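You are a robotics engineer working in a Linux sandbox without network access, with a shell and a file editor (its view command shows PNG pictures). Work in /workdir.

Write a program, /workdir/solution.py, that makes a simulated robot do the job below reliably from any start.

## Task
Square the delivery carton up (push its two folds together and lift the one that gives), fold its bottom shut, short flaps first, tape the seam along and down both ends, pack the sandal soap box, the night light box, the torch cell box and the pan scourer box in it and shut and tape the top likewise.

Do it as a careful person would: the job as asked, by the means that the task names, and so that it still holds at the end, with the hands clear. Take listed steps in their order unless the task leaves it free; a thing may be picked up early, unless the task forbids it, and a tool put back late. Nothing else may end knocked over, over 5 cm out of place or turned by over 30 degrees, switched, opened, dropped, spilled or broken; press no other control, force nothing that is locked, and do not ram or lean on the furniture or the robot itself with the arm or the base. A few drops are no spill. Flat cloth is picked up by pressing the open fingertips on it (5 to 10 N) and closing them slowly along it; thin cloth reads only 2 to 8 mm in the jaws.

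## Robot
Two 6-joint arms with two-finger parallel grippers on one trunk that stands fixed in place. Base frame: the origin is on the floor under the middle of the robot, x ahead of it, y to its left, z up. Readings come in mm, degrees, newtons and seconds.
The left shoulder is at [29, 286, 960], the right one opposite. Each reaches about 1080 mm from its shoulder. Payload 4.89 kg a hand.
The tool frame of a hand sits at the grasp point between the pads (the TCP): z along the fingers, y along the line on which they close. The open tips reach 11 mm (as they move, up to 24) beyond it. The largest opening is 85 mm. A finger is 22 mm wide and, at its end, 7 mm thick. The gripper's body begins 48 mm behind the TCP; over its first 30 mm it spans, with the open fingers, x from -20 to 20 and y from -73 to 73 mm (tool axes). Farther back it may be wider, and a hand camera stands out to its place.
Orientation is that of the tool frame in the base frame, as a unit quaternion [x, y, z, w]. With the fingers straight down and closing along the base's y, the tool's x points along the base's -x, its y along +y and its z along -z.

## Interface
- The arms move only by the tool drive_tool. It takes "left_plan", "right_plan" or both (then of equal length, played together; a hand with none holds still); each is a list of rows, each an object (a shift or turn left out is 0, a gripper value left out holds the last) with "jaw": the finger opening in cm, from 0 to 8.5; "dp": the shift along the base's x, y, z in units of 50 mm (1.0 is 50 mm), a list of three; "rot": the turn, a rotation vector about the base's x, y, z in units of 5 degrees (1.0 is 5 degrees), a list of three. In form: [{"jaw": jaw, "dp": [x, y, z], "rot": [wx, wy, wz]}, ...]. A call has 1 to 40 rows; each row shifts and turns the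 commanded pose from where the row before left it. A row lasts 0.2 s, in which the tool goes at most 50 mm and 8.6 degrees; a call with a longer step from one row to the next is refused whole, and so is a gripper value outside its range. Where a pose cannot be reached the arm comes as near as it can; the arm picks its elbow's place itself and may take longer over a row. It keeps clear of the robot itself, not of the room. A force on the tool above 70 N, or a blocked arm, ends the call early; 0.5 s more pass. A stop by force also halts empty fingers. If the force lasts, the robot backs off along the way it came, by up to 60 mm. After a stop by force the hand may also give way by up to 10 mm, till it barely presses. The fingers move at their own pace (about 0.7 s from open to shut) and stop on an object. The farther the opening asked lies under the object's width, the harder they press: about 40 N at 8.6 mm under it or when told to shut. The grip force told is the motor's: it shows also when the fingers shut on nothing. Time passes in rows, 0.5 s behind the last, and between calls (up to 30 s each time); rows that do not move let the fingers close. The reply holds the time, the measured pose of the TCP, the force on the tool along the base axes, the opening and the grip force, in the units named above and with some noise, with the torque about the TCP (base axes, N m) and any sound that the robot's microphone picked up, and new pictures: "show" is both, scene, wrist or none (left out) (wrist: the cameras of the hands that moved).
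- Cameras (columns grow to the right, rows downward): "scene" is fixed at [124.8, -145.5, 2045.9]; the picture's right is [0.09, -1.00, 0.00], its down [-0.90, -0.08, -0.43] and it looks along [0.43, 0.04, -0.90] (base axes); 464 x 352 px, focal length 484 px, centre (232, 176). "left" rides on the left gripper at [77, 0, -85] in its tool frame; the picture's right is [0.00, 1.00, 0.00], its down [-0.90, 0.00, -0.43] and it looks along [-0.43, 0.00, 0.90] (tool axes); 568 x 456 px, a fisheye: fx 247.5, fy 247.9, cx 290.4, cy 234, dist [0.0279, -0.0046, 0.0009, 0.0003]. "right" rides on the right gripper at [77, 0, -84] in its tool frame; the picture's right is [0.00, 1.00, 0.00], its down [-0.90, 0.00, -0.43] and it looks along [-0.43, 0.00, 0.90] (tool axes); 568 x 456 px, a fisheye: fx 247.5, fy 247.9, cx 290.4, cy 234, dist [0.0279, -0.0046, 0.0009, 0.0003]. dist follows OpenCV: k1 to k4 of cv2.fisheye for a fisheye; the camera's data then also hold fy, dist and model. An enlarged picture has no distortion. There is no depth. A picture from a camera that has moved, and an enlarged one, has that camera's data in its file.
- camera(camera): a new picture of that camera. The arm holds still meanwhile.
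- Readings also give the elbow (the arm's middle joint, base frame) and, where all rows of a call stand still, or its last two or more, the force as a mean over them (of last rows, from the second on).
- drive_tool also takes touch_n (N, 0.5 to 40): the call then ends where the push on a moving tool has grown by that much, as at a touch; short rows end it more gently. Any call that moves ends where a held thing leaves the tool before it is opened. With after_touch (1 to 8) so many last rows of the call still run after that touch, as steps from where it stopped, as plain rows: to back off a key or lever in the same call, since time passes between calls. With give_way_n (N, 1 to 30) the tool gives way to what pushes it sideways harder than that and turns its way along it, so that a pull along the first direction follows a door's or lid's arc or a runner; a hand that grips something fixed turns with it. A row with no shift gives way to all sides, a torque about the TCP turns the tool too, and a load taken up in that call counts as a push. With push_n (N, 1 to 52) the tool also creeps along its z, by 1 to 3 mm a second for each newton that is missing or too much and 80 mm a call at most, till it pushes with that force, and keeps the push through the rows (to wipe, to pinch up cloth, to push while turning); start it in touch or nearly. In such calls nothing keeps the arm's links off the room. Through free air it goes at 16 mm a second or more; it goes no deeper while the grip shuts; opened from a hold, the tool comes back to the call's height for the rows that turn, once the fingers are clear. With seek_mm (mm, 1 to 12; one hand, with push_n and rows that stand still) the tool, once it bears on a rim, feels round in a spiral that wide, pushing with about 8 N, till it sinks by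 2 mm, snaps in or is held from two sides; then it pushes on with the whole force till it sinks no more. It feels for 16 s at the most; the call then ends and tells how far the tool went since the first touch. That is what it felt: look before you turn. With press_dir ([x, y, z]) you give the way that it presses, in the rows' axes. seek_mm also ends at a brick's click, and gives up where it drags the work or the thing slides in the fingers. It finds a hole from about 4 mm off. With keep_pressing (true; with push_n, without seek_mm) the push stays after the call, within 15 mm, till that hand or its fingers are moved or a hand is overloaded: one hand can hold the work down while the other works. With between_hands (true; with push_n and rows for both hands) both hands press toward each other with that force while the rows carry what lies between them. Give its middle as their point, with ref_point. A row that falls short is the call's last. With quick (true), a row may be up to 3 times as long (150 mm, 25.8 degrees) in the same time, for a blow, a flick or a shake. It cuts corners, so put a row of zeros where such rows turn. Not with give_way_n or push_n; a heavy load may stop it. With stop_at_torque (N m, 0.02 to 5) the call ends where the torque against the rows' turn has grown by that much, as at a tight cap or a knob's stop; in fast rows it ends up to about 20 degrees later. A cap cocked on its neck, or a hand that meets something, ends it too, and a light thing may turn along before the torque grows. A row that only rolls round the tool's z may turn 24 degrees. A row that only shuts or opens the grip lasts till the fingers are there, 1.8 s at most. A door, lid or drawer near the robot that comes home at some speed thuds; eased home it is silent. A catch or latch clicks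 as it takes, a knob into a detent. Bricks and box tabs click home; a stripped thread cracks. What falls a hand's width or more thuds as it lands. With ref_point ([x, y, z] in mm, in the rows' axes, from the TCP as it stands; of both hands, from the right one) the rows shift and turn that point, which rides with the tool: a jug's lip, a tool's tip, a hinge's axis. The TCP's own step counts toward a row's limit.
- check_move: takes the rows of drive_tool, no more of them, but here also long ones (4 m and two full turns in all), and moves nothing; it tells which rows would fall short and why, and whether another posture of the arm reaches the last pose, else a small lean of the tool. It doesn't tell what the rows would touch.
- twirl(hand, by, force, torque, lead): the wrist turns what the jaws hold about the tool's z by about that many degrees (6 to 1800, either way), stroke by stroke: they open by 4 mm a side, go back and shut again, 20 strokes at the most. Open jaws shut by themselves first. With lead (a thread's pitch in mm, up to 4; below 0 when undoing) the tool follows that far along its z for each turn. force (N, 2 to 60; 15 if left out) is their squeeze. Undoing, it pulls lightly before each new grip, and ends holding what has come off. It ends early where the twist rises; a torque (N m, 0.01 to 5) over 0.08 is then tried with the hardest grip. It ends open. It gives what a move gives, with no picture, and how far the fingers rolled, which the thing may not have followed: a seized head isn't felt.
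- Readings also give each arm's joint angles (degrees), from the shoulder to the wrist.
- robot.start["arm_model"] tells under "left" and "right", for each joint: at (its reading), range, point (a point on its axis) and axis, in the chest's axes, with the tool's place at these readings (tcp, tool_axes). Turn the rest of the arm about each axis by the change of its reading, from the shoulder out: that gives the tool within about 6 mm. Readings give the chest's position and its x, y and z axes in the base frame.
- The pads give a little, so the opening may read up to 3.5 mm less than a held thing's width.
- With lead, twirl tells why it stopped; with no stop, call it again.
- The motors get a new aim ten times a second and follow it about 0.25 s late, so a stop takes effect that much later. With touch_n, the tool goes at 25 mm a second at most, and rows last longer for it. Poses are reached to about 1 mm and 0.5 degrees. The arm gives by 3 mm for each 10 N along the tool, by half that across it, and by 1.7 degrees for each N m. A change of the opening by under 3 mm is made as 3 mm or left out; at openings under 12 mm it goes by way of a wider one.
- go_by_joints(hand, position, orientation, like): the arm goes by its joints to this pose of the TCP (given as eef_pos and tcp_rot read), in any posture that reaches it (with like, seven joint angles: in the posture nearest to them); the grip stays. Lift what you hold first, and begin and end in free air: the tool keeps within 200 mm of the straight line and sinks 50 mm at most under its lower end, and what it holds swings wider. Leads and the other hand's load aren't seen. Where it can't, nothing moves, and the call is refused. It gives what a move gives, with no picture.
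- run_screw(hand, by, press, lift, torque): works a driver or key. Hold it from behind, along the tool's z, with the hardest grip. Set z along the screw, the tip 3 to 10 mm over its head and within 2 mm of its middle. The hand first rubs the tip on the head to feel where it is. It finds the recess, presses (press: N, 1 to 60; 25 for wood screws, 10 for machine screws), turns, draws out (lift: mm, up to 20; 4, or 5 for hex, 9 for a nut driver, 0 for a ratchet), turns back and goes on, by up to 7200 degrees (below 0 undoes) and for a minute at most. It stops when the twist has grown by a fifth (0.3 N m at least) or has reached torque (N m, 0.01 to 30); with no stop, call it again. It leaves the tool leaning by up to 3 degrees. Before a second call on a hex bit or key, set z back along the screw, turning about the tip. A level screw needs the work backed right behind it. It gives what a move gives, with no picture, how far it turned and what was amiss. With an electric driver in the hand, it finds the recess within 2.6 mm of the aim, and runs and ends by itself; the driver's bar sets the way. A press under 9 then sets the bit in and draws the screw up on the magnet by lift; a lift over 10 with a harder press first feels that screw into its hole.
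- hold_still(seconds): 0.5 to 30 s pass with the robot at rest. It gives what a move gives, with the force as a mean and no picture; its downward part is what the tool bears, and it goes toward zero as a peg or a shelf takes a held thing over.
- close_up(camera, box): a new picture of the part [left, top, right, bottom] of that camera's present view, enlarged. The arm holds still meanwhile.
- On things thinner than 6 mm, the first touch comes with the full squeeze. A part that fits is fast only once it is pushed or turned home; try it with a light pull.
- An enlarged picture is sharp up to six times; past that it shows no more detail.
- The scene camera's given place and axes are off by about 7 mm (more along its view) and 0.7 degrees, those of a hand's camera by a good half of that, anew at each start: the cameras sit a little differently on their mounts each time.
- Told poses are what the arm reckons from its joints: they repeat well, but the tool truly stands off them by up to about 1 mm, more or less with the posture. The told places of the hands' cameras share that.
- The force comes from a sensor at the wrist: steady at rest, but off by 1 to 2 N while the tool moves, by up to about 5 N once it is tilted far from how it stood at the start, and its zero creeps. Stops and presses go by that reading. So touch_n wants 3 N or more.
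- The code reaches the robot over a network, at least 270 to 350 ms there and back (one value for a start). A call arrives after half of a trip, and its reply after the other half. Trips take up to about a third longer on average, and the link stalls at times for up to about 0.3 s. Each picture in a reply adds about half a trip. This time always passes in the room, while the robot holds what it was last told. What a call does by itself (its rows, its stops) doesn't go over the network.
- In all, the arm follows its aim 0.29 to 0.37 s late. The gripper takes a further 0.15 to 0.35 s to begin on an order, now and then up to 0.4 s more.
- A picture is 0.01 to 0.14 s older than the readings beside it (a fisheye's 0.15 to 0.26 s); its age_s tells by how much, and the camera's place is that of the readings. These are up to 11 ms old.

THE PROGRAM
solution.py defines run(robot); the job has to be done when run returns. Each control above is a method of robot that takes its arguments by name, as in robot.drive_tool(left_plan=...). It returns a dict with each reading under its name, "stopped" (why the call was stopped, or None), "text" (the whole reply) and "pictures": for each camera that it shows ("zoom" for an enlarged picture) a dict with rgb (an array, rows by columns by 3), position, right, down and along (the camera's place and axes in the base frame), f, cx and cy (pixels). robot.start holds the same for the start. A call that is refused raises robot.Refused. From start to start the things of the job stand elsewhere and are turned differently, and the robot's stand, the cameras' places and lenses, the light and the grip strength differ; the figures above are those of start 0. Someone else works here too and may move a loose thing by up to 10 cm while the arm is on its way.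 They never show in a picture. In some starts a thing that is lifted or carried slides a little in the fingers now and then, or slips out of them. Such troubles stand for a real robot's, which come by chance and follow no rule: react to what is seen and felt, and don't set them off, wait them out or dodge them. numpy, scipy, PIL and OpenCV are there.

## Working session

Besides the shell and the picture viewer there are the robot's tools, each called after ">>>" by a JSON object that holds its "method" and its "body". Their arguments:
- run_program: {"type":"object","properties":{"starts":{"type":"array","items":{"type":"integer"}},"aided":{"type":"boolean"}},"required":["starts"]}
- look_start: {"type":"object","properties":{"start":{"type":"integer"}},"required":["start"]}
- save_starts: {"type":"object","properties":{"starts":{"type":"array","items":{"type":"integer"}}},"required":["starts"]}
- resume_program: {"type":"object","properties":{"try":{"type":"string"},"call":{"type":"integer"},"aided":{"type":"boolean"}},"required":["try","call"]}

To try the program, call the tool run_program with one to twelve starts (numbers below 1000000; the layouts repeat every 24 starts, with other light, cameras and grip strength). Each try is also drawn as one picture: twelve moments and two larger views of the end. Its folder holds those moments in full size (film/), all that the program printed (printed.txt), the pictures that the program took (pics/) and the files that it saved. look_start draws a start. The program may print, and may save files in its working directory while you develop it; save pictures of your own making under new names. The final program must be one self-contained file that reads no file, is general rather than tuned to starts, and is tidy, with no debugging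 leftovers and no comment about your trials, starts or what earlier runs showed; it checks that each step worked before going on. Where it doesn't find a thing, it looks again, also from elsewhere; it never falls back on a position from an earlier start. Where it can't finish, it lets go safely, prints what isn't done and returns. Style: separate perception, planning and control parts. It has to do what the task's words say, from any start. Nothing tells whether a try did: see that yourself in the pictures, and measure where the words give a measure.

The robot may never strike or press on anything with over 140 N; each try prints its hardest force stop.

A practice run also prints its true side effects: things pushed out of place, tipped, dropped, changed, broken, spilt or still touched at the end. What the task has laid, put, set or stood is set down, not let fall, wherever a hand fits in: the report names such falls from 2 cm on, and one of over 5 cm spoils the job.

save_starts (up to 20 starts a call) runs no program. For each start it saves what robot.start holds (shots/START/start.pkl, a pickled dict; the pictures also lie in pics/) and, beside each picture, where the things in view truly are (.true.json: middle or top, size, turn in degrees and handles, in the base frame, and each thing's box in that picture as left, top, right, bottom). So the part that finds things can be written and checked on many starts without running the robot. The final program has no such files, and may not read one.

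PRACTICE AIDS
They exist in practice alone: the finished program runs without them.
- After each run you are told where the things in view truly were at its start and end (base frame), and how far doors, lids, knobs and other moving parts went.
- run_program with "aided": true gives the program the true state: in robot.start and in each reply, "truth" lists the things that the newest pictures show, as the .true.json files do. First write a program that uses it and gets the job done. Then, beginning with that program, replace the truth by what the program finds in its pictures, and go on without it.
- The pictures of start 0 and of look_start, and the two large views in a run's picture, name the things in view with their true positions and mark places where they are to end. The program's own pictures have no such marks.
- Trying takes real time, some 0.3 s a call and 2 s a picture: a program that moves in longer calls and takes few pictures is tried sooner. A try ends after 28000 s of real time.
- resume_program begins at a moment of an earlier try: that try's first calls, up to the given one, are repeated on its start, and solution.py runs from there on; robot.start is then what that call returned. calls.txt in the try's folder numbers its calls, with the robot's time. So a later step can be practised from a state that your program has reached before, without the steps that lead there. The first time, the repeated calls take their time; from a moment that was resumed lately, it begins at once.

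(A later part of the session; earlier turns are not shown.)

>>> {"method": "run_program", "body": {"starts": [26,28,29,30,32,33,34,35,37,40,45,46], "aided": true}}

```text
start 26: the program ran to its end; ended at 1072 s after 331 calls; force stops 0; side effects: none; picture: runs/039_start26/film.png
truly, at the start (base frame, mm): delivery carton middle [484.0, 43.0, 742.0], turned -80.0 degrees; sandal soap box middle [308.0, 364.0, 760.0], turned -92.0 degrees; delivery carton inside top [440.0, 35.0, 818.0], turned -80.0 degrees; night light box middle [386.0, 365.0, 762.0], turned -97.0 degrees; torch cell box middle [463.0, 350.0, 758.0], turned -93.0 degrees; pan scourer box middle [541.0, 351.0, 763.0], turned -98.0 degrees; delivery carton left top flap middle [562.0, 92.0, 748.0], turned to 0.0 degrees (shut 90.0, open 0.0); delivery carton front top flap middle [571.0, 58.0, 742.0], turned to 0.0 degrees (shut 90.0, open 0.0); delivery carton left wall middle [478.0, 77.0, 748.0], turned to 2.0 degrees (shut 90.0, open 0.0); delivery carton back top flap middle [597.0, -90.0, 751.0], turned to 0.0 degrees (shut 90.0, open 0.0); delivery carton back wall middle [509.0, -105.0, 751.0], turned to 178.0 degrees (shut 90.0, open 0.0); delivery carton left bottom flap middle [394.0, 63.0, 748.0], turned to 0.0 degrees (shut 90.0, open 0.0); delivery carton front bottom flap middle [396.0, 27.0, 742.0], turned to 0.0 degrees (shut 90.0, open 0.0); delivery carton right wall middle [515.0, -140.0, 744.0], turned to 2.0 degrees (shut 90.0, open 0.0); picking tray middle [425.0, 358.0, 747.0], turned -95.0 degrees; carton leaflet middle [826.0, 93.0, 873.0], turned -69.0 degrees
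truly, at the end (base frame, mm): delivery carton middle [572.0, -13.0, 792.0], turned -39.0 degrees; picking tray middle [424.0, 358.0, 747.0], turned -95.0 degrees
truly, parts that move: delivery carton left top flap turns from 90 (shut) to 0 (open) degrees: 0 at the start, 0 to 152 on the way, 92.1 at the end; delivery carton front top flap turns from 90 (shut) to 0 (open) degrees: 0 at the start, -35.9 to 90.4 on the way, 90.4 at the end; delivery carton left wall turns from 90 (shut) to 0 (open) degrees: 2 at the start, 2 to 135 on the way, 91.1 at the end; delivery carton back top flap turns from 90 (shut) to 0 (open) degrees: 0 at the start, -44.4 to 90.4 on the way, 90.4 at the end; delivery carton back wall turns from 90 (shut) to 0 (open) degrees: 178 at the start, 45 to 178 on the way, 88.9 at the end; delivery carton left bottom flap turns from 90 (shut) to 0 (open) degrees: 0 at the start, 0 to 157.6 on the way, 89.7 at the end; delivery carton front bottom flap turns from 90 (shut) to 0 (open) degrees: 0 at the start, 0 to 90.5 on the way, 90 at the end; delivery carton right wall turns from 90 (shut) to 0 (open) degrees: 2 at the start, 2 to 135 on the way, 91.1 at the end
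The carton is packed and taped.

start 28: the program ran to its end; ended at 155 s after 52 calls; force stops 0; side effects: none; picture: runs/039_start28/film.png
truly, at the start (base frame, mm): delivery carton middle [718.0, -150.0, 742.0], turned -57.0 degrees; sandal soap box middle [787.0, 117.0, 760.0], turned 89.0 degrees; delivery carton inside top [681.0, -174.0, 818.0], turned -57.0 degrees; night light box middle [708.0, 114.0, 762.0], turned 84.0 degrees; torch cell box middle [631.0, 126.0, 758.0], turned 88.0 degrees; pan scourer box middle [553.0, 123.0, 763.0], turned 83.0 degrees; delivery carton back bottom flap middle [726.0, -324.0, 751.0], turned to 0.0 degrees (shut 90.0, open 0.0); delivery carton back wall middle [800.0, -275.0, 751.0], turned to 178.0 degrees (shut 90.0, open 0.0); delivery carton front bottom flap middle [644.0, -198.0, 742.0], turned to 0.0 degrees (shut 90.0, open 0.0); delivery carton left bottom flap middle [628.0, -167.0, 748.0], turned to 0.0 degrees (shut 90.0, open 0.0); delivery carton left wall middle [699.0, -120.0, 748.0], turned to 2.0 degrees (shut 90.0, open 0.0); picking tray middle [670.0, 120.0, 747.0], turned 86.0 degrees; delivery carton back top flap middle [875.0, -227.0, 751.0], turned to 0.0 degrees (shut 90.0, open 0.0); red tape gun middle [870.0, -516.0, 769.0], turned 43.0 degrees; delivery carton front top flap middle [793.0, -101.0, 742.0], turned to 0.0 degrees (shut 90.0, open 0.0); delivery carton left top flap middle [770.0, -74.0, 748.0], turned to 0.0 degrees (shut 90.0, open 0.0)
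truly, at the end (base frame, mm): sandal soap box middle [787.0, 117.0, 760.0], turned 89.0 degrees; delivery carton inside top [681.0, -174.0, 818.0], turned -57.0 degrees; night light box middle [708.0, 114.0, 762.0], turned 84.0 degrees; torch cell box middle [631.0, 126.0, 758.0], turned 88.0 degrees; pan scourer box middle [553.0, 123.0, 763.0], turned 83.0 degrees
truly, parts that move: delivery carton back bottom flap turns from 90 (shut) to 0 (open) degrees: 0 at the start, 0 to 0 on the way, 0 at the end; delivery carton back wall turns from 90 (shut) to 0 (open) degrees: 178 at the start, 178 to 178 on the way, 178 at the end; delivery carton front bottom flap turns from 90 (shut) to 0 (open) degrees: 0 at the start, 0 to 0 on the way, 0 at the end; delivery carton left bottom flap turns from 90 (shut) to 0 (open) degrees: 0 at the start, 0 to 0 on the way, 0 at the end; delivery carton left wall turns from 90 (shut) to 0 (open) degrees: 2 at the start, 2 to 2 on the way, 2 at the end; delivery carton back top flap turns from 90 (shut) to 0 (open) degrees: 0 at the start, 0 to 0 on the way, 0 at the end; delivery carton front top flap turns from 90 (shut) to 0 (open) degrees: 0 at the start, 0 to 0 on the way, 0 at the end; delivery carton left top flap turns from 90 (shut) to 0 (open) degrees: 0 at the start, 0 to 0 on the way, 0 at the end
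Could not find the things: the table is not where it seemed to be
Could not find the things: the table is not where it seemed to be
Could not find the things: the table is not where it seemed to be
Not done: find the things; make the tape gun ready; make room round the carton; square the carton up; stand the carton up; fold the bottom shut; tape the bottom; lay the

start 29: the program ran to its end; ended at 602 s after 190 calls; force stops 0; side effects: none; picture: runs/039_start29/film.png
truly, at the start (base frame, mm): delivery carton middle [696.0, -109.0, 742.0], turned -82.0 degrees; sandal soap box middle [626.0, 153.0, 760.0], turned -103.0 degrees; delivery carton inside top [652.0, -115.0, 818.0], turned -82.0 degrees; night light box middle [703.0, 139.0, 762.0], turned -108.0 degrees; torch cell box middle [775.0, 109.0, 758.0], turned -104.0 degrees; pan scourer box middle [853.0, 95.0, 763.0], turned -109.0 degrees; picking tray middle [739.0, 124.0, 747.0], turned -106.0 degrees; delivery carton back bottom flap middle [629.0, -270.0, 751.0], turned to 0.0 degrees (shut 90.0, open 0.0); red tape gun middle [656.0, -486.0, 769.0], turned 16.0 degrees; delivery carton back wall middle [717.0, -258.0, 751.0], turned to 178.0 degrees (shut 90.0, open 0.0); delivery carton back top flap middle [805.0, -245.0, 751.0], turned to 0.0 degrees (shut 90.0, open 0.0); delivery carton left wall middle [692.0, -74.0, 748.0], turned to 2.0 degrees (shut 90.0, open 0.0); delivery carton left bottom flap middle [607.0, -86.0, 748.0], turned to 0.0 degrees (shut 90.0, open 0.0); delivery carton front bottom flap middle [608.0, -121.0, 742.0], turned to 0.0 degrees (shut 90.0, open 0.0); delivery carton left top flap middle [776.0, -63.0, 748.0], turned to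 0.0 degrees (shut 90.0, open 0.0); delivery carton front top flap middle [784.0, -97.0, 742.0], turned to 0.0 degrees (shut 90.0, open 0.0)
truly, at the end (base frame, mm): delivery carton middle [536.0, -293.0, 866.0], turned -60.0 degrees; sandal soap box middle [626.0, 153.0, 760.0], turned -103.0 degrees; delivery carton inside top [602.0, -255.0, 911.0], turned -60.0 degrees; night light box middle [703.0, 139.0, 762.0], turned -108.0 degrees; torch cell box middle [776.0, 110.0, 758.0], turned -104.0 degrees; pan scourer box middle [853.0, 96.0, 763.0], turned -109.0 degrees; delivery carton front bottom flap middle [569.0, -274.0, 917.0], turned to 90.6 degrees (shut 90.0, open 0.0); delivery carton right bottom flap middle [638.0, -318.0, 910.0], turned to 95.0 degrees (shut 90.0, open 0.0); delivery carton right wall middle [657.0, -351.0, 866.0], turned to 90.9 degrees (shut 90.0, open 0.0)
truly, parts that move: delivery carton back bottom flap turns from 90 (shut) to 0 (open) degrees: 0 at the start, 0 to 90.8 on the way, 90.7 at the end; delivery carton back wall turns from 90 (shut) to 0 (open) degrees: 178 at the start, 45 to 178 on the way, 89.1 at the end; delivery carton back top flap turns from 90 (shut) to 0 (open) degrees: 0 at the start, -0.7 to 1.2 on the way, 1.2 at the end; delivery carton left wall turns from 90 (shut) to 0 (open) degrees: 2 at the start, 2 to 135 on the way, 90.9 at the end; delivery carton left bottom flap turns from 90 (shut) to 0 (open) degrees: 0 at the start, 0 to 166.7 on the way, 101.4 at the end; delivery carton front bottom flap turns from 90 (shut) to 0 (open) degrees: 0 at the start, 0 to 90.6 on the way, 90.6 at the end; delivery carton left top flap turns from 90 (shut) to 0 (open) degrees: 0 at the start, 0 to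 3.4 on the way, 1.2 at the end; delivery carton front top flap turns from 90 (shut) to 0 (open) degrees: 0 at the start, -0.1 to 0.7 on the way, -0.1 at the end
Could not tape the bottom: what the right hand held has slipped out
Could not tape the bottom: the roller does not meet the carton where it should
Could not tape the bottom: the roller does not meet the carton where it should
Not done: tape the bottom; lay the carton on its side; set the carton on its bottom; open the top; pack the torch cell box; pack the night light box; pack the sandal soap

start 30: the program ran to its end; ended at 158 s after 52 calls; force stops 0; side effects: none; picture: runs/039_start30/film.png
truly, at the start (base frame, mm): delivery carton middle [544.0, -167.0, 742.0], turned -79.0 degrees; sandal soap box middle [436.0, 57.0, 760.0], turned -56.0 degrees; delivery carton inside top [500.0, -175.0, 818.0], turned -79.0 degrees; night light box middle [499.0, 104.0, 762.0], turned -61.0 degrees; torch cell box middle [570.0, 137.0, 758.0], turned -57.0 degrees; pan scourer box middle [633.0, 184.0, 763.0], turned -62.0 degrees; picking tray middle [534.0, 121.0, 747.0], turned -59.0 degrees; delivery carton back wall middle [572.0, -314.0, 751.0], turned to 178.0 degrees (shut 90.0, open 0.0); delivery carton back bottom flap middle [485.0, -331.0, 751.0], turned to 0.0 degrees (shut 90.0, open 0.0); delivery carton back top flap middle [659.0, -298.0, 751.0], turned to 0.0 degrees (shut 90.0, open 0.0); red tape gun middle [636.0, -568.0, 769.0], turned 16.0 degrees; delivery carton front bottom flap middle [457.0, -184.0, 742.0], turned to 0.0 degrees (shut 90.0, open 0.0); delivery carton front top flap middle [631.0, -150.0, 742.0], turned to 0.0 degrees (shut 90.0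, open 0.0); delivery carton left wall middle [537.0, -133.0, 748.0], turned to 2.0 degrees (shut 90.0, open 0.0); delivery carton left top flap middle [621.0, -117.0, 748.0], turned to 0.0 degrees (shut 90.0, open 0.0); delivery carton left bottom flap middle [454.0, -149.0, 748.0], turned to 0.0 degrees (shut 90.0, open 0.0)
truly, at the end (base frame, mm): sandal soap box middle [436.0, 57.0, 760.0], turned -56.0 degrees; delivery carton inside top [500.0, -175.0, 818.0], turned -79.0 degrees; night light box middle [499.0, 104.0, 762.0], turned -61.0 degrees; torch cell box middle [570.0, 137.0, 758.0], turned -57.0 degrees; pan scourer box middle [633.0, 184.0, 763.0], turned -62.0 degrees
truly, parts that move: delivery carton back wall turns from 90 (shut) to 0 (open) degrees: 178 at the start, 178 to 178 on the way, 178 at the end; delivery carton back bottom flap turns from 90 (shut) to 0 (open) degrees: 0 at the start, 0 to 0 on the way, 0 at the end; delivery carton back top flap turns from 90 (shut) to 0 (open) degrees: 0 at the start, 0 to 0 on the way, 0 at the end; delivery carton front bottom flap turns from 90 (shut) to 0 (open) degrees: 0 at the start, 0 to 0 on the way, 0 at the end; delivery carton front top flap turns from 90 (shut) to 0 (open) degrees: 0 at the start, 0 to 0 on the way, 0 at the end; delivery carton left wall turns from 90 (shut) to 0 (open) degrees: 2 at the start, 2 to 2 on the way, 2 at the end; delivery carton left top flap turns from 90 (shut) to 0 (open) degrees: 0 at the start, 0 to 0 on the way, 0 at the end; delivery carton left bottom flap turns from 90 (shut) to 0 (open) degrees: 0 at the start, 0 to 0 on the way, 0 at the end
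Could not find the things: the table is not where it seemed to be
Could not find the things: the table is not where it seemed to be
Could not find the things: the table is not where it seemed to be
Not done: find the things; make the tape gun ready; make room round the carton; square the carton up; stand the carton up; fold the bottom shut; tape the bottom; lay the

start 32: the program ran to its end; ended at 980 s after 308 calls; force stops 0; side effects: none; picture: runs/039_start32/film.png
truly, at the start (base frame, mm): delivery carton middle [613.0, -119.0, 742.0], turned -73.0 degrees; sandal soap box middle [665.0, 165.0, 760.0], turned 107.0 degrees; delivery carton inside top [570.0, -132.0, 818.0], turned -73.0 degrees; night light box middle [591.0, 139.0, 762.0], turned 102.0 degrees; torch cell box middle [513.0, 128.0, 758.0], turned 106.0 degrees; pan scourer box middle [440.0, 101.0, 763.0], turned 101.0 degrees; picking tray middle [552.0, 133.0, 747.0], turned 104.0 degrees; delivery carton left bottom flap middle [521.0, -111.0, 748.0], turned to 0.0 degrees (shut 90.0, open 0.0); delivery carton front bottom flap middle [528.0, -146.0, 742.0], turned to 0.0 degrees (shut 90.0, open 0.0); delivery carton back bottom flap middle [573.0, -289.0, 751.0], turned to 0.0 degrees (shut 90.0, open 0.0); delivery carton left wall middle [602.0, -86.0, 748.0], turned to 2.0 degrees (shut 90.0, open 0.0); delivery carton back wall middle [658.0, -262.0, 751.0], turned to 178.0 degrees (shut 90.0, open 0.0); delivery carton left top flap middle [684.0, -60.0, 748.0], turned to 0.0 degrees (shut 90.0, open 0.0); delivery carton front top flap middle [698.0, -92.0, 742.0], turned to 0.0 degrees (shut 90.0, open 0.0); delivery carton back top flap middle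 [743.0, -235.0, 751.0], turned to 0.0 degrees (shut 90.0, open 0.0)
truly, at the end (base frame, mm): delivery carton middle [657.0, -127.0, 792.0], turned -50.0 degrees
truly, parts that move: delivery carton left bottom flap turns from 90 (shut) to 0 (open) degrees: 0 at the start, 0 to 154 on the way, 89.7 at the end; delivery carton front bottom flap turns from 90 (shut) to 0 (open) degrees: 0 at the start, 0 to 90.5 on the way, 90 at the end; delivery carton back bottom flap turns from 90 (shut) to 0 (open) degrees: 0 at the start, 0 to 90.5 on the way, 90 at the end; delivery carton left wall turns from 90 (shut) to 0 (open) degrees: 2 at the start, 2 to 135 on the way, 90.3 at the end; delivery carton back wall turns from 90 (shut) to 0 (open) degrees: 178 at the start, 45 to 178 on the way, 89.7 at the end; delivery carton left top flap turns from 90 (shut) to 0 (open) degrees: 0 at the start, 0 to 150.5 on the way, 91.3 at the end; delivery carton front top flap turns from 90 (shut) to 0 (open) degrees: 0 at the start, -37.4 to 90.4 on the way, 90.4 at the end; delivery carton back top flap turns from 90 (shut) to 0 (open) degrees: 0 at the start, -44 to 90.4 on the way, 90.3 at the end
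The carton is packed and taped.

start 33: the program ran to its end; ended at 986 s after 312 calls; force stops 0; side effects: none; picture: runs/039_start33/film.png
truly, at the start (base frame, mm): delivery carton middle [764.0, -180.0, 742.0], turned -53.0 degrees; sandal soap box middle [497.0, 77.0, 760.0], turned -72.0 degrees; delivery carton inside top [729.0, -207.0, 818.0], turned -53.0 degrees; night light box middle [571.0, 105.0, 762.0], turned -77.0 degrees; torch cell box middle [648.0, 118.0, 758.0], turned -73.0 degrees; pan scourer box middle [721.0, 146.0, 763.0], turned -78.0 degrees; picking tray middle [609.0, 111.0, 747.0], turned -75.0 degrees; delivery carton left bottom flap middle [675.0, -203.0, 748.0], turned to 0.0 degrees (shut 90.0, open 0.0); delivery carton front bottom flap middle [693.0, -234.0, 742.0], turned to 0.0 degrees (shut 90.0, open 0.0); delivery carton back bottom flap middle [783.0, -354.0, 751.0], turned to 0.0 degrees (shut 90.0, open 0.0); delivery carton left wall middle [743.0, -152.0, 748.0], turned to 2.0 degrees (shut 90.0, open 0.0); delivery carton back wall middle [854.0, -300.0, 751.0], turned to 178.0 degrees (shut 90.0, open 0.0)
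truly, at the end (base frame, mm): delivery carton middle [729.0, -119.0, 792.0], turned -49.0 degrees
truly, parts that move: delivery carton left bottom flap turns from 90 (shut) to 0 (open) degrees: 0 at the start, 0 to 154.1 on the way, 89.7 at the end; delivery carton front bottom flap turns from 90 (shut) to 0 (open) degrees: 0 at the start, 0 to 90.5 on the way, 90 at the end; delivery carton back bottom flap turns from 90 (shut) to 0 (open) degrees: 0 at the start, 0 to 90.5 on the way, 90 at the end; delivery carton left wall turns from 90 (shut) to 0 (open) degrees: 2 at the start, 2 to 135 on the way, 90.4 at the end; delivery carton back wall turns from 90 (shut) to 0 (open) degrees: 178 at the start, 45 to 178 on the way, 89.6 at the end; delivery carton left top flap turns from 90 (shut) to 0 (open) degrees: 0 at the start, 0 to 151 on the way, 91.5 at the end; delivery carton front top flap turns from 90 (shut) to 0 (open) degrees: 0 at the start, -43.4 to 90.4 on the way, 90.4 at the end; delivery carton back top flap turns from 90 (shut) to 0 (open) degrees: 0 at the start, -38 to 90.4 on the way, 90.3 at the end
The carton is packed and taped.

start 34: the program ran to its end; ended at 385 s after 124 calls; force stops 0; side effects: none; picture: runs/039_start34/film.png
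truly, at the start (base frame, mm): delivery carton middle [386.0, -193.0, 742.0], turned -105.0 degrees; sandal soap box middle [502.0, 272.0, 760.0], turned 160.0 degrees; delivery carton inside top [343.0, -182.0, 818.0], turned -105.0 degrees; night light box middle [479.0, 197.0, 762.0], turned 155.0 degrees; torch cell box middle [441.0, 129.0, 758.0], turned 159.0 degrees; pan scourer box middle [417.0, 54.0, 763.0], turned 154.0 degrees; carton leaflet middle [730.0, -215.0, 873.0], turned -85.0 degrees; picking tray middle [460.0, 163.0, 747.0], turned 157.0 degrees; delivery carton front top flap middle [472.0, -215.0, 742.0], turned to 0.0 degrees (shut 90.0, open 0.0); delivery carton left top flap middle [477.0, -180.0, 748.0], turned to 0.0 degrees (shut 90.0, open 0.0); delivery carton back top flap middle [434.0, -360.0, 751.0], turned to 0.0 degrees (shut 90.0, open 0.0); delivery carton left wall middle [395.0, -159.0, 748.0], turned to 2.0 degrees (shut 90.0, open 0.0); delivery carton back wall middle [348.0, -338.0, 751.0], turned to 178.0 degrees (shut 90.0, open 0.0); red tape gun middle [432.0, -570.0, 769.0], turned -6.0 degrees; delivery carton left bottom flap middle [313.0, -138.0, 748.0], turned to 0.0 degrees (shut 90.0, open 0.0)
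truly, at the end (base frame, mm): sandal soap box middle [502.0, 272.0, 760.0], turned 160.0 degrees; delivery carton inside top [343.0, -182.0, 818.0], turned -105.0 degrees; night light box middle [479.0, 197.0, 762.0], turned 155.0 degrees; torch cell box middle [441.0, 129.0, 758.0], turned 159.0 degrees; pan scourer box middle [417.0, 54.0, 763.0], turned 154.0 degrees; red tape gun middle [432.0, -572.0, 769.0], turned -5.0 degrees
truly, parts that move: delivery carton front top flap turns from 90 (shut) to 0 (open) degrees: 0 at the start, 0 to 0 on the way, 0 at the end; delivery carton left top flap turns from 90 (shut) to 0 (open) degrees: 0 at the start, 0 to 0 on the way, 0 at the end; delivery carton back top flap turns from 90 (shut) to 0 (open) degrees: 0 at the start, 0 to 0 on the way, 0 at the end; delivery carton left wall turns from 90 (shut) to 0 (open) degrees: 2 at the start, 2 to 2 on the way, 2 at the end; delivery carton back wall turns from 90 (shut) to 0 (open) degrees: 178 at the start, 178 to 178 on the way, 178 at the end; delivery carton left bottom flap turns from 90 (shut) to 0 (open) degrees: 0 at the start, 0 to 0 on the way, 0 at the end; delivery carton front bottom flap turns from 90 (shut) to 0 (open) degrees: 0 at the start, 0 to 0 on the way, 0 at the end; delivery carton back bottom flap turns from 90 (shut) to 0 (open) degrees: 0 at the start, 0 to 0 on the way, 0 at the end
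Could not make room round the carton: the flat carton does not slide
Could not make room round the carton: the flat carton does not slide
Could not make room round the carton: the flat carton does not slide
Not done: make room round the carton; square the carton up; stand the carton up; fold the bottom shut; tape the bottom; lay the carton on its side; set the carton on its

start 35: the program ran to its end; ended at 1179 s after 353 calls; force stops 0; side effects: none; picture: runs/039_start35/film.png
truly, at the start (base frame, mm): sandal soap box middle [858.0, 200.0, 760.0], turned 122.0 degrees; delivery carton inside top [734.0, -192.0, 818.0], turned -78.0 degrees; night light box middle [794.0, 154.0, 762.0], turned 117.0 degrees; torch cell box middle [722.0, 123.0, 758.0], turned 121.0 degrees; pan scourer box middle [658.0, 78.0, 763.0], turned 116.0 degrees; delivery carton left bottom flap middle [687.0, -166.0, 748.0], turned to 0.0 degrees (shut 90.0, open 0.0); delivery carton front bottom flap middle [690.0, -202.0, 742.0], turned to 0.0 degrees (shut 90.0, open 0.0); delivery carton back bottom flap middle [723.0, -348.0, 751.0], turned to 0.0 degrees (shut 90.0, open 0.0); picking tray middle [758.0, 139.0, 747.0], turned 119.0 degrees; delivery carton left wall middle [770.0, -148.0, 748.0], turned to 2.0 degrees (shut 90.0, open 0.0); delivery carton back wall middle [809.0, -329.0, 751.0], turned to 178.0 degrees (shut 90.0, open 0.0); delivery carton left top flap middle [852.0, -130.0, 748.0], turned to 0.0 degrees (shut 90.0, open 0.0)
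truly, at the end (base frame, mm): delivery carton middle [796.0, -116.0, 792.0], turned -50.0 degrees
truly, parts that move: delivery carton left bottom flap turns from 90 (shut) to 0 (open) degrees: 0 at the start, 0 to 151.8 on the way, 89.7 at the end; delivery carton front bottom flap turns from 90 (shut) to 0 (open) degrees: 0 at the start, 0 to 90.5 on the way, 90 at the end; delivery carton back bottom flap turns from 90 (shut) to 0 (open) degrees: 0 at the start, 0 to 90.5 on the way, 90 at the end; delivery carton left wall turns from 90 (shut) to 0 (open) degrees: 2 at the start, 2 to 135 on the way, 90.2 at the end; delivery carton back wall turns from 90 (shut) to 0 (open) degrees: 178 at the start, 45 to 178 on the way, 89.8 at the end; delivery carton left top flap turns from 90 (shut) to 0 (open) degrees: 0 at the start, 0 to 151.4 on the way, 91.7 at the end; delivery carton front top flap turns from 90 (shut) to 0 (open) degrees: 0 at the start, -37.7 to 90.4 on the way, 90.4 at the end; delivery carton back top flap turns from 90 (shut) to 0 (open) degrees: 0 at the start, -43.6 to 90.4 on the way, 90.3 at the end
The carton is packed and taped.

start 37: the program ran to its end; ended at 1112 s after 361 calls; force stops 0; side effects: none; picture: runs/039_start37/film.png
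truly, at the start (base frame, mm): sandal soap box middle [502.0, 198.0, 760.0], turned 172.0 degrees; delivery carton inside top [368.0, -333.0, 818.0], turned 3.0 degrees; night light box middle [495.0, 120.0, 762.0], turned 167.0 degrees; torch cell box middle [472.0, 45.0, 758.0], turned 171.0 degrees; pan scourer box middle [465.0, -33.0, 763.0], turned 166.0 degrees; picking tray middle [483.0, 83.0, 747.0], turned 169.0 degrees; red tape gun middle [432.0, -586.0, 769.0], turned 17.0 degrees; delivery carton back bottom flap middle [520.0, -370.0, 751.0], turned to 0.0 degrees (shut 90.0, open 0.0); carton leaflet middle [745.0, -292.0, 873.0], turned -91.0 degrees; delivery carton back top flap middle [512.0, -192.0, 751.0], turned to 0.0 degrees (shut 90.0, open 0.0); delivery carton back wall middle [516.0, -281.0, 751.0], turned to 178.0 degrees (shut 90.0, open 0.0); delivery carton front bottom flap middle [371.0, -377.0, 742.0], turned to 0.0 degrees (shut 90.0, open 0.0); delivery carton left bottom flap middle [335.0, -375.0, 748.0], turned to 0.0 degrees (shut 90.0, open 0.0)
truly, at the end (base frame, mm): delivery carton middle [529.0, -228.0, 792.0], turned -50.0 degrees; red tape gun middle [439.0, -585.0, 769.0], turned 18.0 degrees; delivery carton right top flap middle [517.0, -334.0, 838.0], turned to 91.9 degrees (shut 90.0, open 0.0); delivery carton back top flap middle [440.0, -303.0, 843.0], turned to 90.4 degrees (shut 90.0, open 0.0); delivery carton right wall middle [542.0, -363.0, 792.0], turned to 89.9 degrees (shut 90.0, open 0.0)
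truly, parts that move: delivery carton back bottom flap turns from 90 (shut) to 0 (open) degrees: 0 at the start, 0 to 90.7 on the way, 90 at the end; delivery carton back top flap turns from 90 (shut) to 0 (open) degrees: 0 at the start, -40.8 to 90.4 on the way, 90.4 at the end; delivery carton back wall turns from 90 (shut) to 0 (open) degrees: 178 at the start, 45 to 178 on the way, 90.1 at the end; delivery carton front bottom flap turns from 90 (shut) to 0 (open) degrees: 0 at the start, 0 to 90.5 on the way, 90 at the end; delivery carton left bottom flap turns from 90 (shut) to 0 (open) degrees: 0 at the start, 0 to 157.2 on the way, 89.7 at the end; delivery carton left wall turns from 90 (shut) to 0 (open) degrees: 2 at the start, 2 to 135 on the way, 89.9 at the end; delivery carton front top flap turns from 90 (shut) to 0 (open) degrees: 0 at the start, -41 to 90.5 on the way, 90.4 at the end; delivery carton left top flap turns from 90 (shut) to 0 (open) degrees: 0 at the start, 0 to 152 on the way, 92.2 at the end
The carton is packed and taped.

start 40: the program ran to its end; ended at 1325 s after 416 calls; force stops 0; side effects: none; picture: runs/039_start40/film.png
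truly, at the start (base frame, mm): delivery carton middle [818.0, -163.0, 742.0], turned -59.0 degrees; sandal soap box middle [732.0, -6.0, 760.0], turned 42.0 degrees; delivery carton inside top [780.0, -185.0, 818.0], turned -59.0 degrees; night light box middle [677.0, 50.0, 762.0], turned 37.0 degrees; torch cell box middle [634.0, 115.0, 758.0], turned 41.0 degrees; pan scourer box middle [578.0, 171.0, 763.0], turned 36.0 degrees; picking tray middle [655.0, 83.0, 747.0], turned 39.0 degrees; delivery carton left bottom flap middle [727.0, -176.0, 748.0], turned to 0.0 degrees (shut 90.0, open 0.0); delivery carton front bottom flap middle [742.0, -208.0, 742.0], turned to 0.0 degrees (shut 90.0, open 0.0); delivery carton back bottom flap middle [818.0, -337.0, 751.0], turned to 0.0 degrees (shut 90.0, open 0.0); delivery carton left wall middle [800.0, -132.0, 748.0], turned to 2.0 degrees (shut 90.0, open 0.0); delivery carton back wall middle [895.0, -291.0, 751.0], turned to 178.0 degrees (shut 90.0, open 0.0)
truly, at the end (base frame, mm): delivery carton middle [800.0, -199.0, 792.0], turned -40.0 degrees
truly, parts that move: delivery carton left bottom flap turns from 90 (shut) to 0 (open) degrees: 0 at the start, 0 to 159.7 on the way, 89.7 at the end; delivery carton front bottom flap turns from 90 (shut) to 0 (open) degrees: 0 at the start, 0 to 90.5 on the way, 90 at the end; delivery carton back bottom flap turns from 90 (shut) to 0 (open) degrees: 0 at the start, 0 to 90.6 on the way, 90 at the end; delivery carton left wall turns from 90 (shut) to 0 (open) degrees: 2 at the start, 2 to 135 on the way, 90 at the end; delivery carton back wall turns from 90 (shut) to 0 (open) degrees: 178 at the start, 45 to 178 on the way, 90 at the end; delivery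 carton left top flap turns from 90 (shut) to 0 (open) degrees: 0 at the start, 0 to 150.2 on the way, 91.1 at the end; delivery carton front top flap turns from 90 (shut) to 0 (open) degrees: 0 at the start, -40.4 to 90.4 on the way, 90.4 at the end; delivery carton back top flap turns from 90 (shut) to 0 (open) degrees: 0 at the start, -40.5 to 90.3 on the way, 90.3 at the end
The carton is packed and taped.

start 45: the program ran to its end; ended at 162 s after 54 calls; force stops 0; side effects: none; picture: runs/039_start45/film.png
truly, at the start (base frame, mm): delivery carton middle [679.0, -191.0, 742.0], turned -128.0 degrees; sandal soap box middle [731.0, -13.0, 760.0], turned -26.0 degrees; delivery carton inside top [644.0, -164.0, 818.0], turned -128.0 degrees; night light box middle [762.0, 59.0, 762.0], turned -31.0 degrees; torch cell box middle [807.0, 123.0, 758.0], turned -27.0 degrees; pan scourer box middle [839.0, 195.0, 763.0], turned -32.0 degrees; delivery carton back wall middle [588.0, -309.0, 751.0], turned to 178.0 degrees (shut 90.0, open 0.0); delivery carton back bottom flap middle [517.0, -255.0, 751.0], turned to 0.0 degrees (shut 90.0, open 0.0); delivery carton right bottom flap middle [499.0, -285.0, 744.0], turned to -0.0 degrees (shut 90.0, open 0.0); delivery carton back top flap middle [658.0, -364.0, 751.0], turned to 0.0 degrees (shut 90.0, open 0.0); delivery carton front bottom flap middle [609.0, -136.0, 742.0], turned to 0.0 degrees (shut 90.0, open 0.0); picking tray middle [785.0, 91.0, 747.0], turned -29.0 degrees; delivery carton left bottom flap middle [634.0, -111.0, 748.0], turned to 0.0 degrees (shut 90.0, open 0.0); delivery carton left wall middle [701.0, -163.0, 748.0], turned to 2.0 degrees (shut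 90.0, open 0.0); delivery carton front top flap middle [750.0, -245.0, 742.0], turned to 0.0 degrees (shut 90.0, open 0.0); delivery carton left top flap middle [768.0, -215.0, 748.0], turned to 0.0 degrees (shut 90.0, open 0.0)
truly, at the end (base frame, mm): delivery carton middle [679.0, -191.0, 742.0], turned -128.0 degrees; sandal soap box middle [731.0, -13.0, 760.0], turned -26.0 degrees; delivery carton inside top [644.0, -164.0, 818.0], turned -128.0 degrees; night light box middle [762.0, 59.0, 762.0], turned -31.0 degrees; torch cell box middle [807.0, 123.0, 758.0], turned -27.0 degrees; pan scourer box middle [839.0, 195.0, 763.0], turned -32.0 degrees; red tape gun middle [495.0, -582.0, 769.0], turned 3.0 degrees
truly, parts that move: delivery carton back wall turns from 90 (shut) to 0 (open) degrees: 178 at the start, 178 to 178 on the way, 178 at the end; delivery carton back bottom flap turns from 90 (shut) to 0 (open) degrees: 0 at the start, 0 to 0 on the way, 0 at the end; delivery carton right bottom flap turns from 90 (shut) to 0 (open) degrees: -0 at the start, -0 to -0 on the way, -0 at the end; delivery carton back top flap turns from 90 (shut) to 0 (open) degrees: 0 at the start, 0 to 0 on the way, 0 at the end; delivery carton front bottom flap turns from 90 (shut) to 0 (open) degrees: 0 at the start, 0 to 0 on the way, 0 at the end; delivery carton left bottom flap turns from 90 (shut) to 0 (open) degrees: 0 at the start, 0 to 0 on the way, 0 at the end; delivery carton left wall turns from 90 (shut) to 0 (open) degrees: 2 at the start, 2 to 2 on the way, 2 at the end; delivery carton front top flap turns from 90 (shut) to 0 (open) degrees: 0 at the start, 0 to 0 on the way, 0 at the end
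Could not square the carton up: a hand met something beside the carton
Could not square the carton up: a hand met something beside the carton
Could not square the carton up: a hand met something beside the carton
Not done: square the carton up; stand the carton up; fold the bottom shut; tape the bottom; lay the carton on its side; set the carton on its bottom; open the top; pack t

start 46: the program ran to its end; ended at 1228 s after 383 calls; force stops 0; side effects: none; picture: runs/039_start46/film.png
truly, at the start (base frame, mm): delivery carton middle [802.0, -177.0, 742.0], turned -75.0 degrees; sandal soap box middle [861.0, 182.0, 760.0], turned 103.0 degrees; delivery carton inside top [759.0, -188.0, 818.0], turned -75.0 degrees; night light box middle [786.0, 161.0, 762.0], turned 98.0 degrees; torch cell box middle [707.0, 156.0, 758.0], turned 102.0 degrees; pan scourer box middle [632.0, 135.0, 763.0], turned 97.0 degrees; delivery carton back bottom flap middle [754.0, -345.0, 751.0], turned to 0.0 degrees (shut 90.0, open 0.0); delivery carton front bottom flap middle [716.0, -200.0, 742.0], turned to 0.0 degrees (shut 90.0, open 0.0); delivery carton left bottom flap middle [711.0, -165.0, 748.0], turned to 0.0 degrees (shut 90.0, open 0.0); picking tray middle [746.0, 159.0, 747.0], turned 100.0 degrees; delivery carton back wall middle [840.0, -322.0, 751.0], turned to 178.0 degrees (shut 90.0, open 0.0); delivery carton left wall middle [793.0, -143.0, 748.0], turned to 2.0 degrees (shut 90.0, open 0.0)
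truly, at the end (base frame, mm): delivery carton middle [781.0, -49.0, 792.0], turned -40.0 degrees
truly, parts that move: delivery carton back bottom flap turns from 90 (shut) to 0 (open) degrees: 0 at the start, 0 to 90.5 on the way, 90 at the end; delivery carton front bottom flap turns from 90 (shut) to 0 (open) degrees: 0 at the start, 0 to 90.4 on the way, 90 at the end; delivery carton left bottom flap turns from 90 (shut) to 0 (open) degrees: 0 at the start, 0 to 161.2 on the way, 89.7 at the end; delivery carton back wall turns from 90 (shut) to 0 (open) degrees: 178 at the start, 45 to 178 on the way, 90.1 at the end; delivery carton left wall turns from 90 (shut) to 0 (open) degrees: 2 at the start, 2 to 135 on the way, 89.9 at the end; delivery carton left top flap turns from 90 (shut) to 0 (open) degrees: 0 at the start, 0 to 152.1 on the way, 92 at the end; delivery carton front top flap turns from 90 (shut) to 0 (open) degrees: 0 at the start, -38 to 90.4 on the way, 90.4 at the end; delivery carton back top flap turns from 90 (shut) to 0 (open) degrees: 0 at the start, -43.6 to 90.3 on the way, 90.3 at the end
The carton is packed and taped.
```

```bash
cd /workdir; for s in 28 30; do echo "=== $s"; grep -v ' cam ' runs/039_start$s/log.txt | head -19 | cut -c1-190; done; echo; for s in 26 29 32 33 34 35 37 40 45 46; do grep -B3 -m1 '  height' runs/039_start$s/log.txt | cut -c1-130 | sed -n '1,2p;4p'; done
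```

```text
=== 28
== 0 find the things (call 0, t 0)
  1 t3 find_things:1684 r9 L[ 560.1  215.1 1149.7] F[ 0.2  0.3 -0.1] w85/0 R[ 560.  -353.7 1149.5] F[ 0.  -0.2 -0.1] w85/0 
  2 t4 survey_views:1572 r5 L[ 560.1  120.3 1150. ] F[ 0.3  0.  -0.2] w85/0 R[ 560.  -439.9 1149.7] F[-0.3 -0.1 -0.2] w85/0 
  5 t9 survey_views:1572 r14 L[ 579.9    0.1 1089.9] F[ 0.1  0.1 -0.4] w85/0 R[ 580.5 -340.1 1089.7] F[-0.5 -0.3  0.1] w85/0 
  8 t16 survey_views:1572 r26 L[ 579.9   -0.  1090.3] F[0.1 0.2 0.1] w85/0 R[ 580.2 -359.3 1090.3] F[ 0.   0.  -0.3] w85/0 
    discover carton True [ 801.6 -274.4  124.1] TRUE [ 718. -150.  742.  -57.]
    discover tray True [673.  121.5  86.5] TRUE [670. 120. 747.  86.]
    discover tape gun True [ 812.1 -593.6   42.7] 
    discover torch cell box True [631.5 127.   88.6] TRUE [631. 126. 758.  88.]
    discover night light box True [710.6 114.1  84.2] TRUE [708. 114. 762.  84.]
    discover sandal soap box True [789.1 118.8  86.8] TRUE [787. 117. 760.  89.]
    discover pan scourer box True [553.7 123.9  83.4] TRUE [553. 123. 763.  83.]
  12 t32 travel:1563 r14 L[ 471.1 -108.4  866.8] F[0.2 0.4 0.4] w60/0 R[ 430.3 -559.  1179.9] F[-0.2 -0.2  0.4] w85/0 
  13 t35 find_things:1698 r7 L[ 471.4 -108.3  781.7] F[ 0.1 -0.3  0.2] w60/0 
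  14 t41 find_things:1699 r25 L[ 471.2 -108.5  735.9] F[-0.1  0.5  0.2] w60/0 
PRINT Could not find the things: the table is not where it seemed to be
  15 t43 back_off:1654 r4 L[ 471.2 -108.5  755.3] F[-0.6  0.  -0.2] w60/0 
  16 t46 back_off:1654 r5 L[ 470.9 -108.3  795.4] F[ 0.   0.4 -0.4] w60/0 
  17 t49 back_off:1654 r6 L[ 471.5 -108.3  855.7] F[-0.8  0.3 -0.3] w60/0 
=== 30
== 0 find the things (call 0, t 0)
  1 t2 find_things:1684 r7 L[ 560.   150.4 1149.9] F[ 0.6  0.3 -0.1] w85/0 R[ 559.8 -349.1 1150. ] F[-0.1 -1.3 -0.8] w85/0 
  2 t4 survey_views:1572 r4 L[ 560.   119.6 1149.9] F[-0.1  0.1  0.4] w85/0 R[ 560.1 -440.7 1149.9] F[-0.4 -1.2 -0.5] w85/0 
  5 t9 survey_views:1572 r14 L[ 580.1   -0.7 1089.7] F[0.  0.6 0.3] w85/0 R[ 580.1 -340.  1089.9] F[ 0.4 -1.   0.1] w85/0 
  8 t16 survey_views:1572 r26 L[ 579.7   -0.2 1090. ] F[0.2 0.2 0. ] w85/0 R[ 580.3 -359.1 1090.2] F[-0.4 -0.7 -0.5] w85/0 
    discover carton True [ 572.4 -314.6  100.8] TRUE [ 544. -167.  742.  -79.]
    discover tray True [535.7 122.7 120.7] TRUE [534. 121. 747. -59.]
    discover tape gun True [ 551.1 -610.6   16.2] TRUE [ 551. -611.  769.   16.]
    discover torch cell box True [571.5 138.  122.8] TRUE [570. 137. 758. -57.]
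    discover night light box True [498.  104.7 117.5] TRUE [499. 104. 762. -61.]
    discover sandal soap box True [435.7  58.5 123.2] TRUE [436.  57. 760. -56.]
    discover pan scourer box True [634.4 186.  117.5] TRUE [633. 184. 763. -62.]
  12 t33 travel:1563 r14 L[330.1 -35.3 868.9] F[ 0.6  0.1 -0.3] w60/0 R[ 430.1 -558.8 1180.3] F[ 0.2 -0.6 -0.2] w85/0 
  13 t36 find_things:1698 r7 L[331.  -34.  784.5] F[0.1 0.1 0.2] w60/0 
  14 t42 find_things:1699 r25 L[331.4 -33.8 739.1] F[0.7 0.7 0.2] w60/0 
PRINT Could not find the things: the table is not where it seemed to be
  15 t44 back_off:1654 r4 L[331.4 -33.7 758.8] F[ 0.4  0.4 -0.3] w60/0 
  16 t47 back_off:1654 r5 L[331.2 -33.8 798.6] F[ 0.  -0.2 -0.2] w60/0 
  17 t51 back_off:1654 r6 L[331.1 -33.3 858.4] F[ 0.7  0.1 -0.4] w60/0 

  33 t121 find_things:1698 r7 R[272.2 178.2 778.6] F[0.  1.  0.4] w60/0 
  34 t124 find_things:1699 r25 R[272.3 178.5 759.1] F[0.4 1.1 0.9] w60/0 stopped in row 12 (right hand): the force on the tool cha
    height 740.6 
  13 t36 find_things:1698 r7 R[491.4  34.1 780.6] F[-0.6  0.3  0.3] w60/0 
  14 t39 find_things:1699 r25 R[491.5  34.2 758.5] F[-0.2  0.   0.8] w60/0 stopped in row 14 (right hand): the force on the tool c
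    height 740.1 
  13 t36 find_things:1698 r7 L[385.1 -12.  781.6] F[ 0.9 -0.7  0. ] w60/0 
  14 t40 find_things:1699 r25 L[385.6 -12.7 759.1] F[ 0.2 -0.3  0.6] w60/0 stopped in row 14 (left hand): the force on the tool ch
    height 740.6 
  13 t36 find_things:1698 r7 L[ 514.3 -154.3  782.1] F[-0.4  0.7  0.7] w60/0 
  14 t39 find_things:1699 r25 L[ 514.9 -154.8  758.2] F[-0.3  0.2  1.1] w60/0 stopped in row 14 (left hand): the force on the tool
    height 739.7 
  13 t35 find_things:1698 r7 L[247.3  16.8 774.6] F[0.5 0.3 0.3] w60/0 
  14 t38 find_things:1699 r25 L[247.3  16.4 759. ] F[-0.1  0.7  1.4] w60/0 stopped in row 10 (left hand): the force on the tool ch
    height 740.6 
  13 t36 find_things:1698 r7 L[560.8 -55.7 784. ] F[0.8 0.2 0.7] w60/0 
  14 t40 find_things:1699 r25 L[560.9 -56.  758.9] F[0.2 0.4 1.2] w60/0 stopped in row 16 (left hand): the force on the tool chang
    height 740.4 
  13 t34 find_things:1698 r7 L[ 357.4 -103.1  782.6] F[ 0.2 -0.3 -0.7] w60/0 
  14 t38 find_things:1699 r25 L[ 357.7 -103.8  758.9] F[-0.3 -0.5 -0.2] w60/0 stopped in row 15 (left hand): the force on the tool
    height 740.4 
  13 t35 find_things:1698 r7 L[ 573.  -109.4  785.1] F[-0.3  0.7 -0.3] w60/0 
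  14 t39 find_things:1699 r25 L[ 573.1 -109.6  759.2] F[-0.4  1.   0.3] w60/0 stopped in row 16 (left hand): the force on the tool
    height 740.8 
  13 t36 find_things:1698 r7 R[ 847.6 -107.   783.6] F[-0.1 -0.2 -0.1] w60/0 
  14 t40 find_things:1699 r25 R[ 847.8 -106.8  758.1] F[-0.4 -0.4  1.1] w60/0 stopped in row 16 (right hand): the force on the too
    height 739.7 
  23 t70 find_things:1698 r7 R[581.7 -58.8 779.7] F[-0.4  0.8  0. ] w60/0 
  24 t73 find_things:1699 r25 R[581.8 -58.5 758.8] F[ 0.3 -0.1  1.7] w60/0 stopped in row 13 (right hand): the force on the tool c
    height 740.3 
```

```bash
cd /workdir && for s in 26 46; do echo "=== $s"; sed -n '1,/== 1 /p' runs/039_start$s/log.txt | grep -E 'False|leaflet|table' | cut -c1-150; done; echo === 34; sed -n '/== 1 /,/PRINT/p' runs/039_start34/log.txt | grep -v ' cam ' | cut -c1-200 | head -60
```

```text
=== 26
    discover torch cell box False None TRUE [463. 350. 758. -93.]
    discover torch cell box False None TRUE [463. 350. 758. -93.]
      leaflet [822.3  90.3 -68. ] TRUE [826.  93. 873. -69.] 
      table [650.3  18.3  14. ]  
=== 46
    discover torch cell box False None TRUE [707. 156. 758. 102.]
      leaflet [1162.2 -225.5  -76. ]  
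      table [ 974.2 -189.5   14. ]  
=== 34
== 1 make the tape gun ready (call 16, t 42)
    place for tape gun [ 358.9 -658.4  384.6]
  17 t49 travel:1563 r26 L[ 430.2  329.8 1179.2] F[0.1 0.  0.1] w60/0 R[ 357.7 -580.5  857.9] F[ 0.7 -0.5  0.8] w50/0 
    locate tape gun [ 335.4 -579.   354.8] share 0.61 moved 3.9 spread [0.5 0.5 0.3] TRUE [ 337. -578.  769.   -6.]
    confirm 3.8663145690957776 [ 335.4 -579.   354.8] []
  19 t54 grip_gun:1864 r9 R[ 379.1 -582.2  772.2] F[ 0.6 -0.6  0.7] w50/0 
  20 t56 grip_gun:1866 r3 R[ 379.  -582.2  772.1] F[ 0.2 -0.9  0.9] w22/33 
  21 t61 slide_gun:1907 r17 R[ 399.2 -639.1  771.7] F[1.4 0.2 0. ] w22/32 
  22 t64 release:1552 r3 R[ 399.  -639.   771.7] F[0.8 0.1 0.2] w50/0 
  23 t66 slide_gun:1911 r5 R[ 376.5 -650.3  857.4] F[ 0.9 -0.3 -0.1] w50/0 
== 2 make room round the carton (call 23, t 66)
    place for tape gun [ 358.9 -718.4  369.6]
  24 t74 travel:1563 r3 L[ 430.2  329.9 1180.1] F[-0.1  0.   0.2] w60/0 R[ 376.6 -650.3  857.2] F[ 1.1 -0.3 -0.1] w50/0 
    locate tape gun [ 358.9 -658.1  385.5] share 0.69 moved 1.7 spread [0.6 0.5 0.3] TRUE [ 360. -656.  769.   24.]
    confirm 1.711657805932202 [ 358.9 -658.1  385.5] []
  26 t80 grip_gun:1864 r9 R[ 398.7 -639.2  772.7] F[ 0.7 -0.1  0.6] w50/0 
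  27 t82 grip_gun:1866 r3 R[ 398.8 -639.1  772.8] F[0.  0.  1.1] w22/33 
  28 t86 slide_gun:1907 r17 R[ 402.  -711.1  772.5] F[-0.3  0.3  0.6] w22/32 
  29 t88 release:1552 r3 R[ 402.  -711.1  772.5] F[0.3 0.  0.3] w50/0 
  30 t90 slide_gun:1911 r5 R[ 377.9 -714.5  857.4] F[ 0.5 -0.1  0.2] w50/0 
    place for tape gun [ 358.9 -718.4  369.6]
  31 t98 travel:1563 r3 L[ 430.2  329.9 1180.1] F[0.  0.1 0.3] w60/0 R[ 378.  -714.7  857.4] F[ 0.5 -0.4  0.1] w50/0 
    locate tape gun [ 358.9 -719.9  370.5] share 0.61 moved 3.0 spread [0.5 0.5 0.3] TRUE [ 361. -718.  769.   10.]
    confirm 2.972535090070104 [ 358.9 -719.9  370.5] []
  33 t103 grip_gun:1864 r9 R[ 401.8 -711.9  772.7] F[ 0.9 -0.2  0.6] w50/0 
  34 t106 grip_gun:1866 r3 R[ 401.7 -711.8  772.7] F[ 0.6 -0.8  0.6] w22/33 
  35 t108 slide_gun:1907 r9 R[ 401.7 -711.8  772.6] F[-0.5  0.3  2.3] w22/33 
  36 t110 release:1552 r3 R[ 401.7 -711.6  772.6] F[ 0.3 -0.9  0.2] w50/0 
  37 t112 slide_gun:1911 r5 R[ 376.8 -714.8  857.9] F[ 0.8 -0.3 -0.1] w50/0 
    place for tape gun [ 358.9 -718.4  369.6]
  38 t119 travel:1563 r3 L[ 429.7  330.5 1180.2] F[-0.2 -0.1  0.3] w60/0 R[ 377.  -714.9  857.7] F[ 0.9 -0.3  0. ] w50/0 
    locate tape gun [ 359.1 -720.2  370.4] share 0.62 moved 3.1 spread [0.5 0.5 0.3] TRUE [ 361. -719.  769.   10.]
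    confirm 3.1277443265963503 [ 359.1 -720.2  370.4] []
  40 t125 grip_gun:1864 r9 R[ 402.9 -712.4  772.5] F[ 0.7 -0.4  1.3] w50/0 
  41 t127 grip_gun:1866 r3 R[ 402.8 -712.3  772.4] F[ 0.9 -0.8  0.9] w22/33 
  42 t130 slide_gun:1907 r9 R[ 402.8 -712.2  772.3] F[ 0.9 -1.   0.6] w22/33 
  43 t132 release:1552 r3 R[ 402.8 -712.2  772.3] F[ 0.9 -0.4  0.8] w50/0 
  44 t134 slide_gun:1911 r5 R[ 377.9 -715.6  857.9] F[ 0.4 -0.1  0.5] w50/0 
    place for tape gun [ 358.9 -718.4  369.6]
  45 t141 travel:1563 r3 L[ 429.7  330.5 1180.2] F[-0.2  0.2  0.1] w60/0 R[ 378.  -715.7  858. ] F[ 0.4 -0.4  0.4] w50/0 
    locate tape gun [ 359.2 -720.5  370.1] share 0.60 moved 3.0 spread [0.6 0.5 0.3] TRUE [ 361. -719.  769.    9.]
    confirm 2.979357990426365 [ 359.2 -720.5  370.1] []
  47 t147 grip_gun:1864 r9 R[ 402.9 -713.   772.1] F[0.9 0.  0.8] w50/0 
  48 t149 grip_gun:1866 r3 R[ 402.9 -713.   772.1] F[-0.5  1.3  4.3] w22/32 
  49 t152 slide_gun:1907 r9 R[ 402.8 -711.7  772.2] F[-0.1  0.3  2.1] w22/32 
  50 t154 release:1552 r3 R[ 402.8 -711.7  772.2] F[ 0.5 -0.6  0.6] w50/0 
  51 t156 slide_gun:1911 r5 R[ 378.2 -714.6  857. ] F[ 1.1 -0.7  0.3] w50/0 
PRINT Could not make room round the carton: the flat carton does not slide
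```

```bash
cd /workdir && echo === 45; sed -n '/height/,/PRINT/p' runs/039_start45/log.txt | grep -v ' cam ' | cut -c1-230 | head -60
```

```text
=== 45
    height 739.7 
      carton [ 679.8 -191.2 -128. ] TRUE [ 679. -191.  742. -128.] 
      tape gun [ 401.9 -605.     3. ] TRUE [ 403. -605.  769.    3.] 
      tray [787.8  93.  150.5] TRUE [785.  91. 747. -29.] 
      leaflet [ 931.2 -370.3 -114. ] TRUE [ 936. -373.  873. -114.] 
      table [ 771.2 -342.3  -32. ]  
      torch cell box [810.5 125.8 -28.1] TRUE [807. 123. 758. -27.] 
      night light box [765.3  61.3 148.6] TRUE [762.  59. 762. -31.] 
      sandal soap box [733.9 -12.5 154.2] TRUE [731. -13. 760. -26.] 
      pan scourer box [841.8 197.1 -31. ] TRUE [839. 195. 763. -32.]
  16 t45 find_things:1703 r5 R[ 847.  -106.6  868. ] F[-0.2 -0.5 -0.3] w60/0 
== 1 make the tape gun ready (call 16, t 45)
    place for tape gun [ 401.9 -645.    18. ]
  17 t51 travel:1563 r26 L[ 429.9  329.8 1179.8] F[ 0.4 -0.2  0.6] w85/0 R[ 420.6 -604.4  855.9] F[ 0.2 -0.2 -0.2] w50/0 
    locate tape gun [ 399.7 -604.9    3.4] share 0.74 moved 2.8 spread [0.5 0.5 0.3] TRUE [ 403. -605.  769.    3.]
    confirm 2.8487245022479737 [ 399.7 -604.9    3.4] []
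  19 t56 grip_gun:1864 r9 R[ 443.9 -601.8  772.4] F[-0.6 -0.2  0.4] w50/0 
  20 t58 grip_gun:1866 r3 R[ 443.9 -601.9  772.7] F[-1.6  0.3  2.7] w22/31 
  21 t61 slide_gun:1907 r9 R[ 443.4 -630.9  772.5] F[-0.3  0.6 -0.5] w22/30 
  22 t63 release:1552 r3 R[ 443.4 -630.8  772.5] F[-0.5 -0.2 -0.4] w50/0 
  23 t65 slide_gun:1911 r5 R[ 420.1 -638.4  857.1] F[-0.4 -0.3 -0.4] w50/0 
== 2 make room round the carton (call 23, t 65)
== 3 square the carton up (call 23, t 65)
  24 t74 travel:1563 r40 L[753.9   1.2 983.6] F[ 0.3 -0.2  0.5] w60/0 R[ 500.8 -455.8  884.2] F[ 0.1 -0.7 -0.1] w61/0 
  25 t77 travel:1563 r10 L[759.3 -89.1 889.6] F[ 0.  -0.6  0.6] w60/0 R[ 506.  -414.3  890.4] F[-0.2 -0.7 -0.4] w61/0 
    locate carton [ 679.3 -191.5 -127.9] share 0.94 moved 0.7 spread [0.4 0.4 0.1] TRUE [ 679. -191.  742. -128.]
    confirm 0.7002015041758857 [ 679.3 -191.5 -127.9] []
  28 t85 square_up:1740 r12 L[759.3 -88.9 773.5] F[ 0.  -0.8  3.6] w61/1 R[ 507.8 -411.8  773.3] F[ 0.2 -0.4 -1.1] w61/0 stopped in row 12 (left hand): the force on the tool changed by as much as was asked; the 
PRINT Could not square the carton up: a hand met something beside the carton
```

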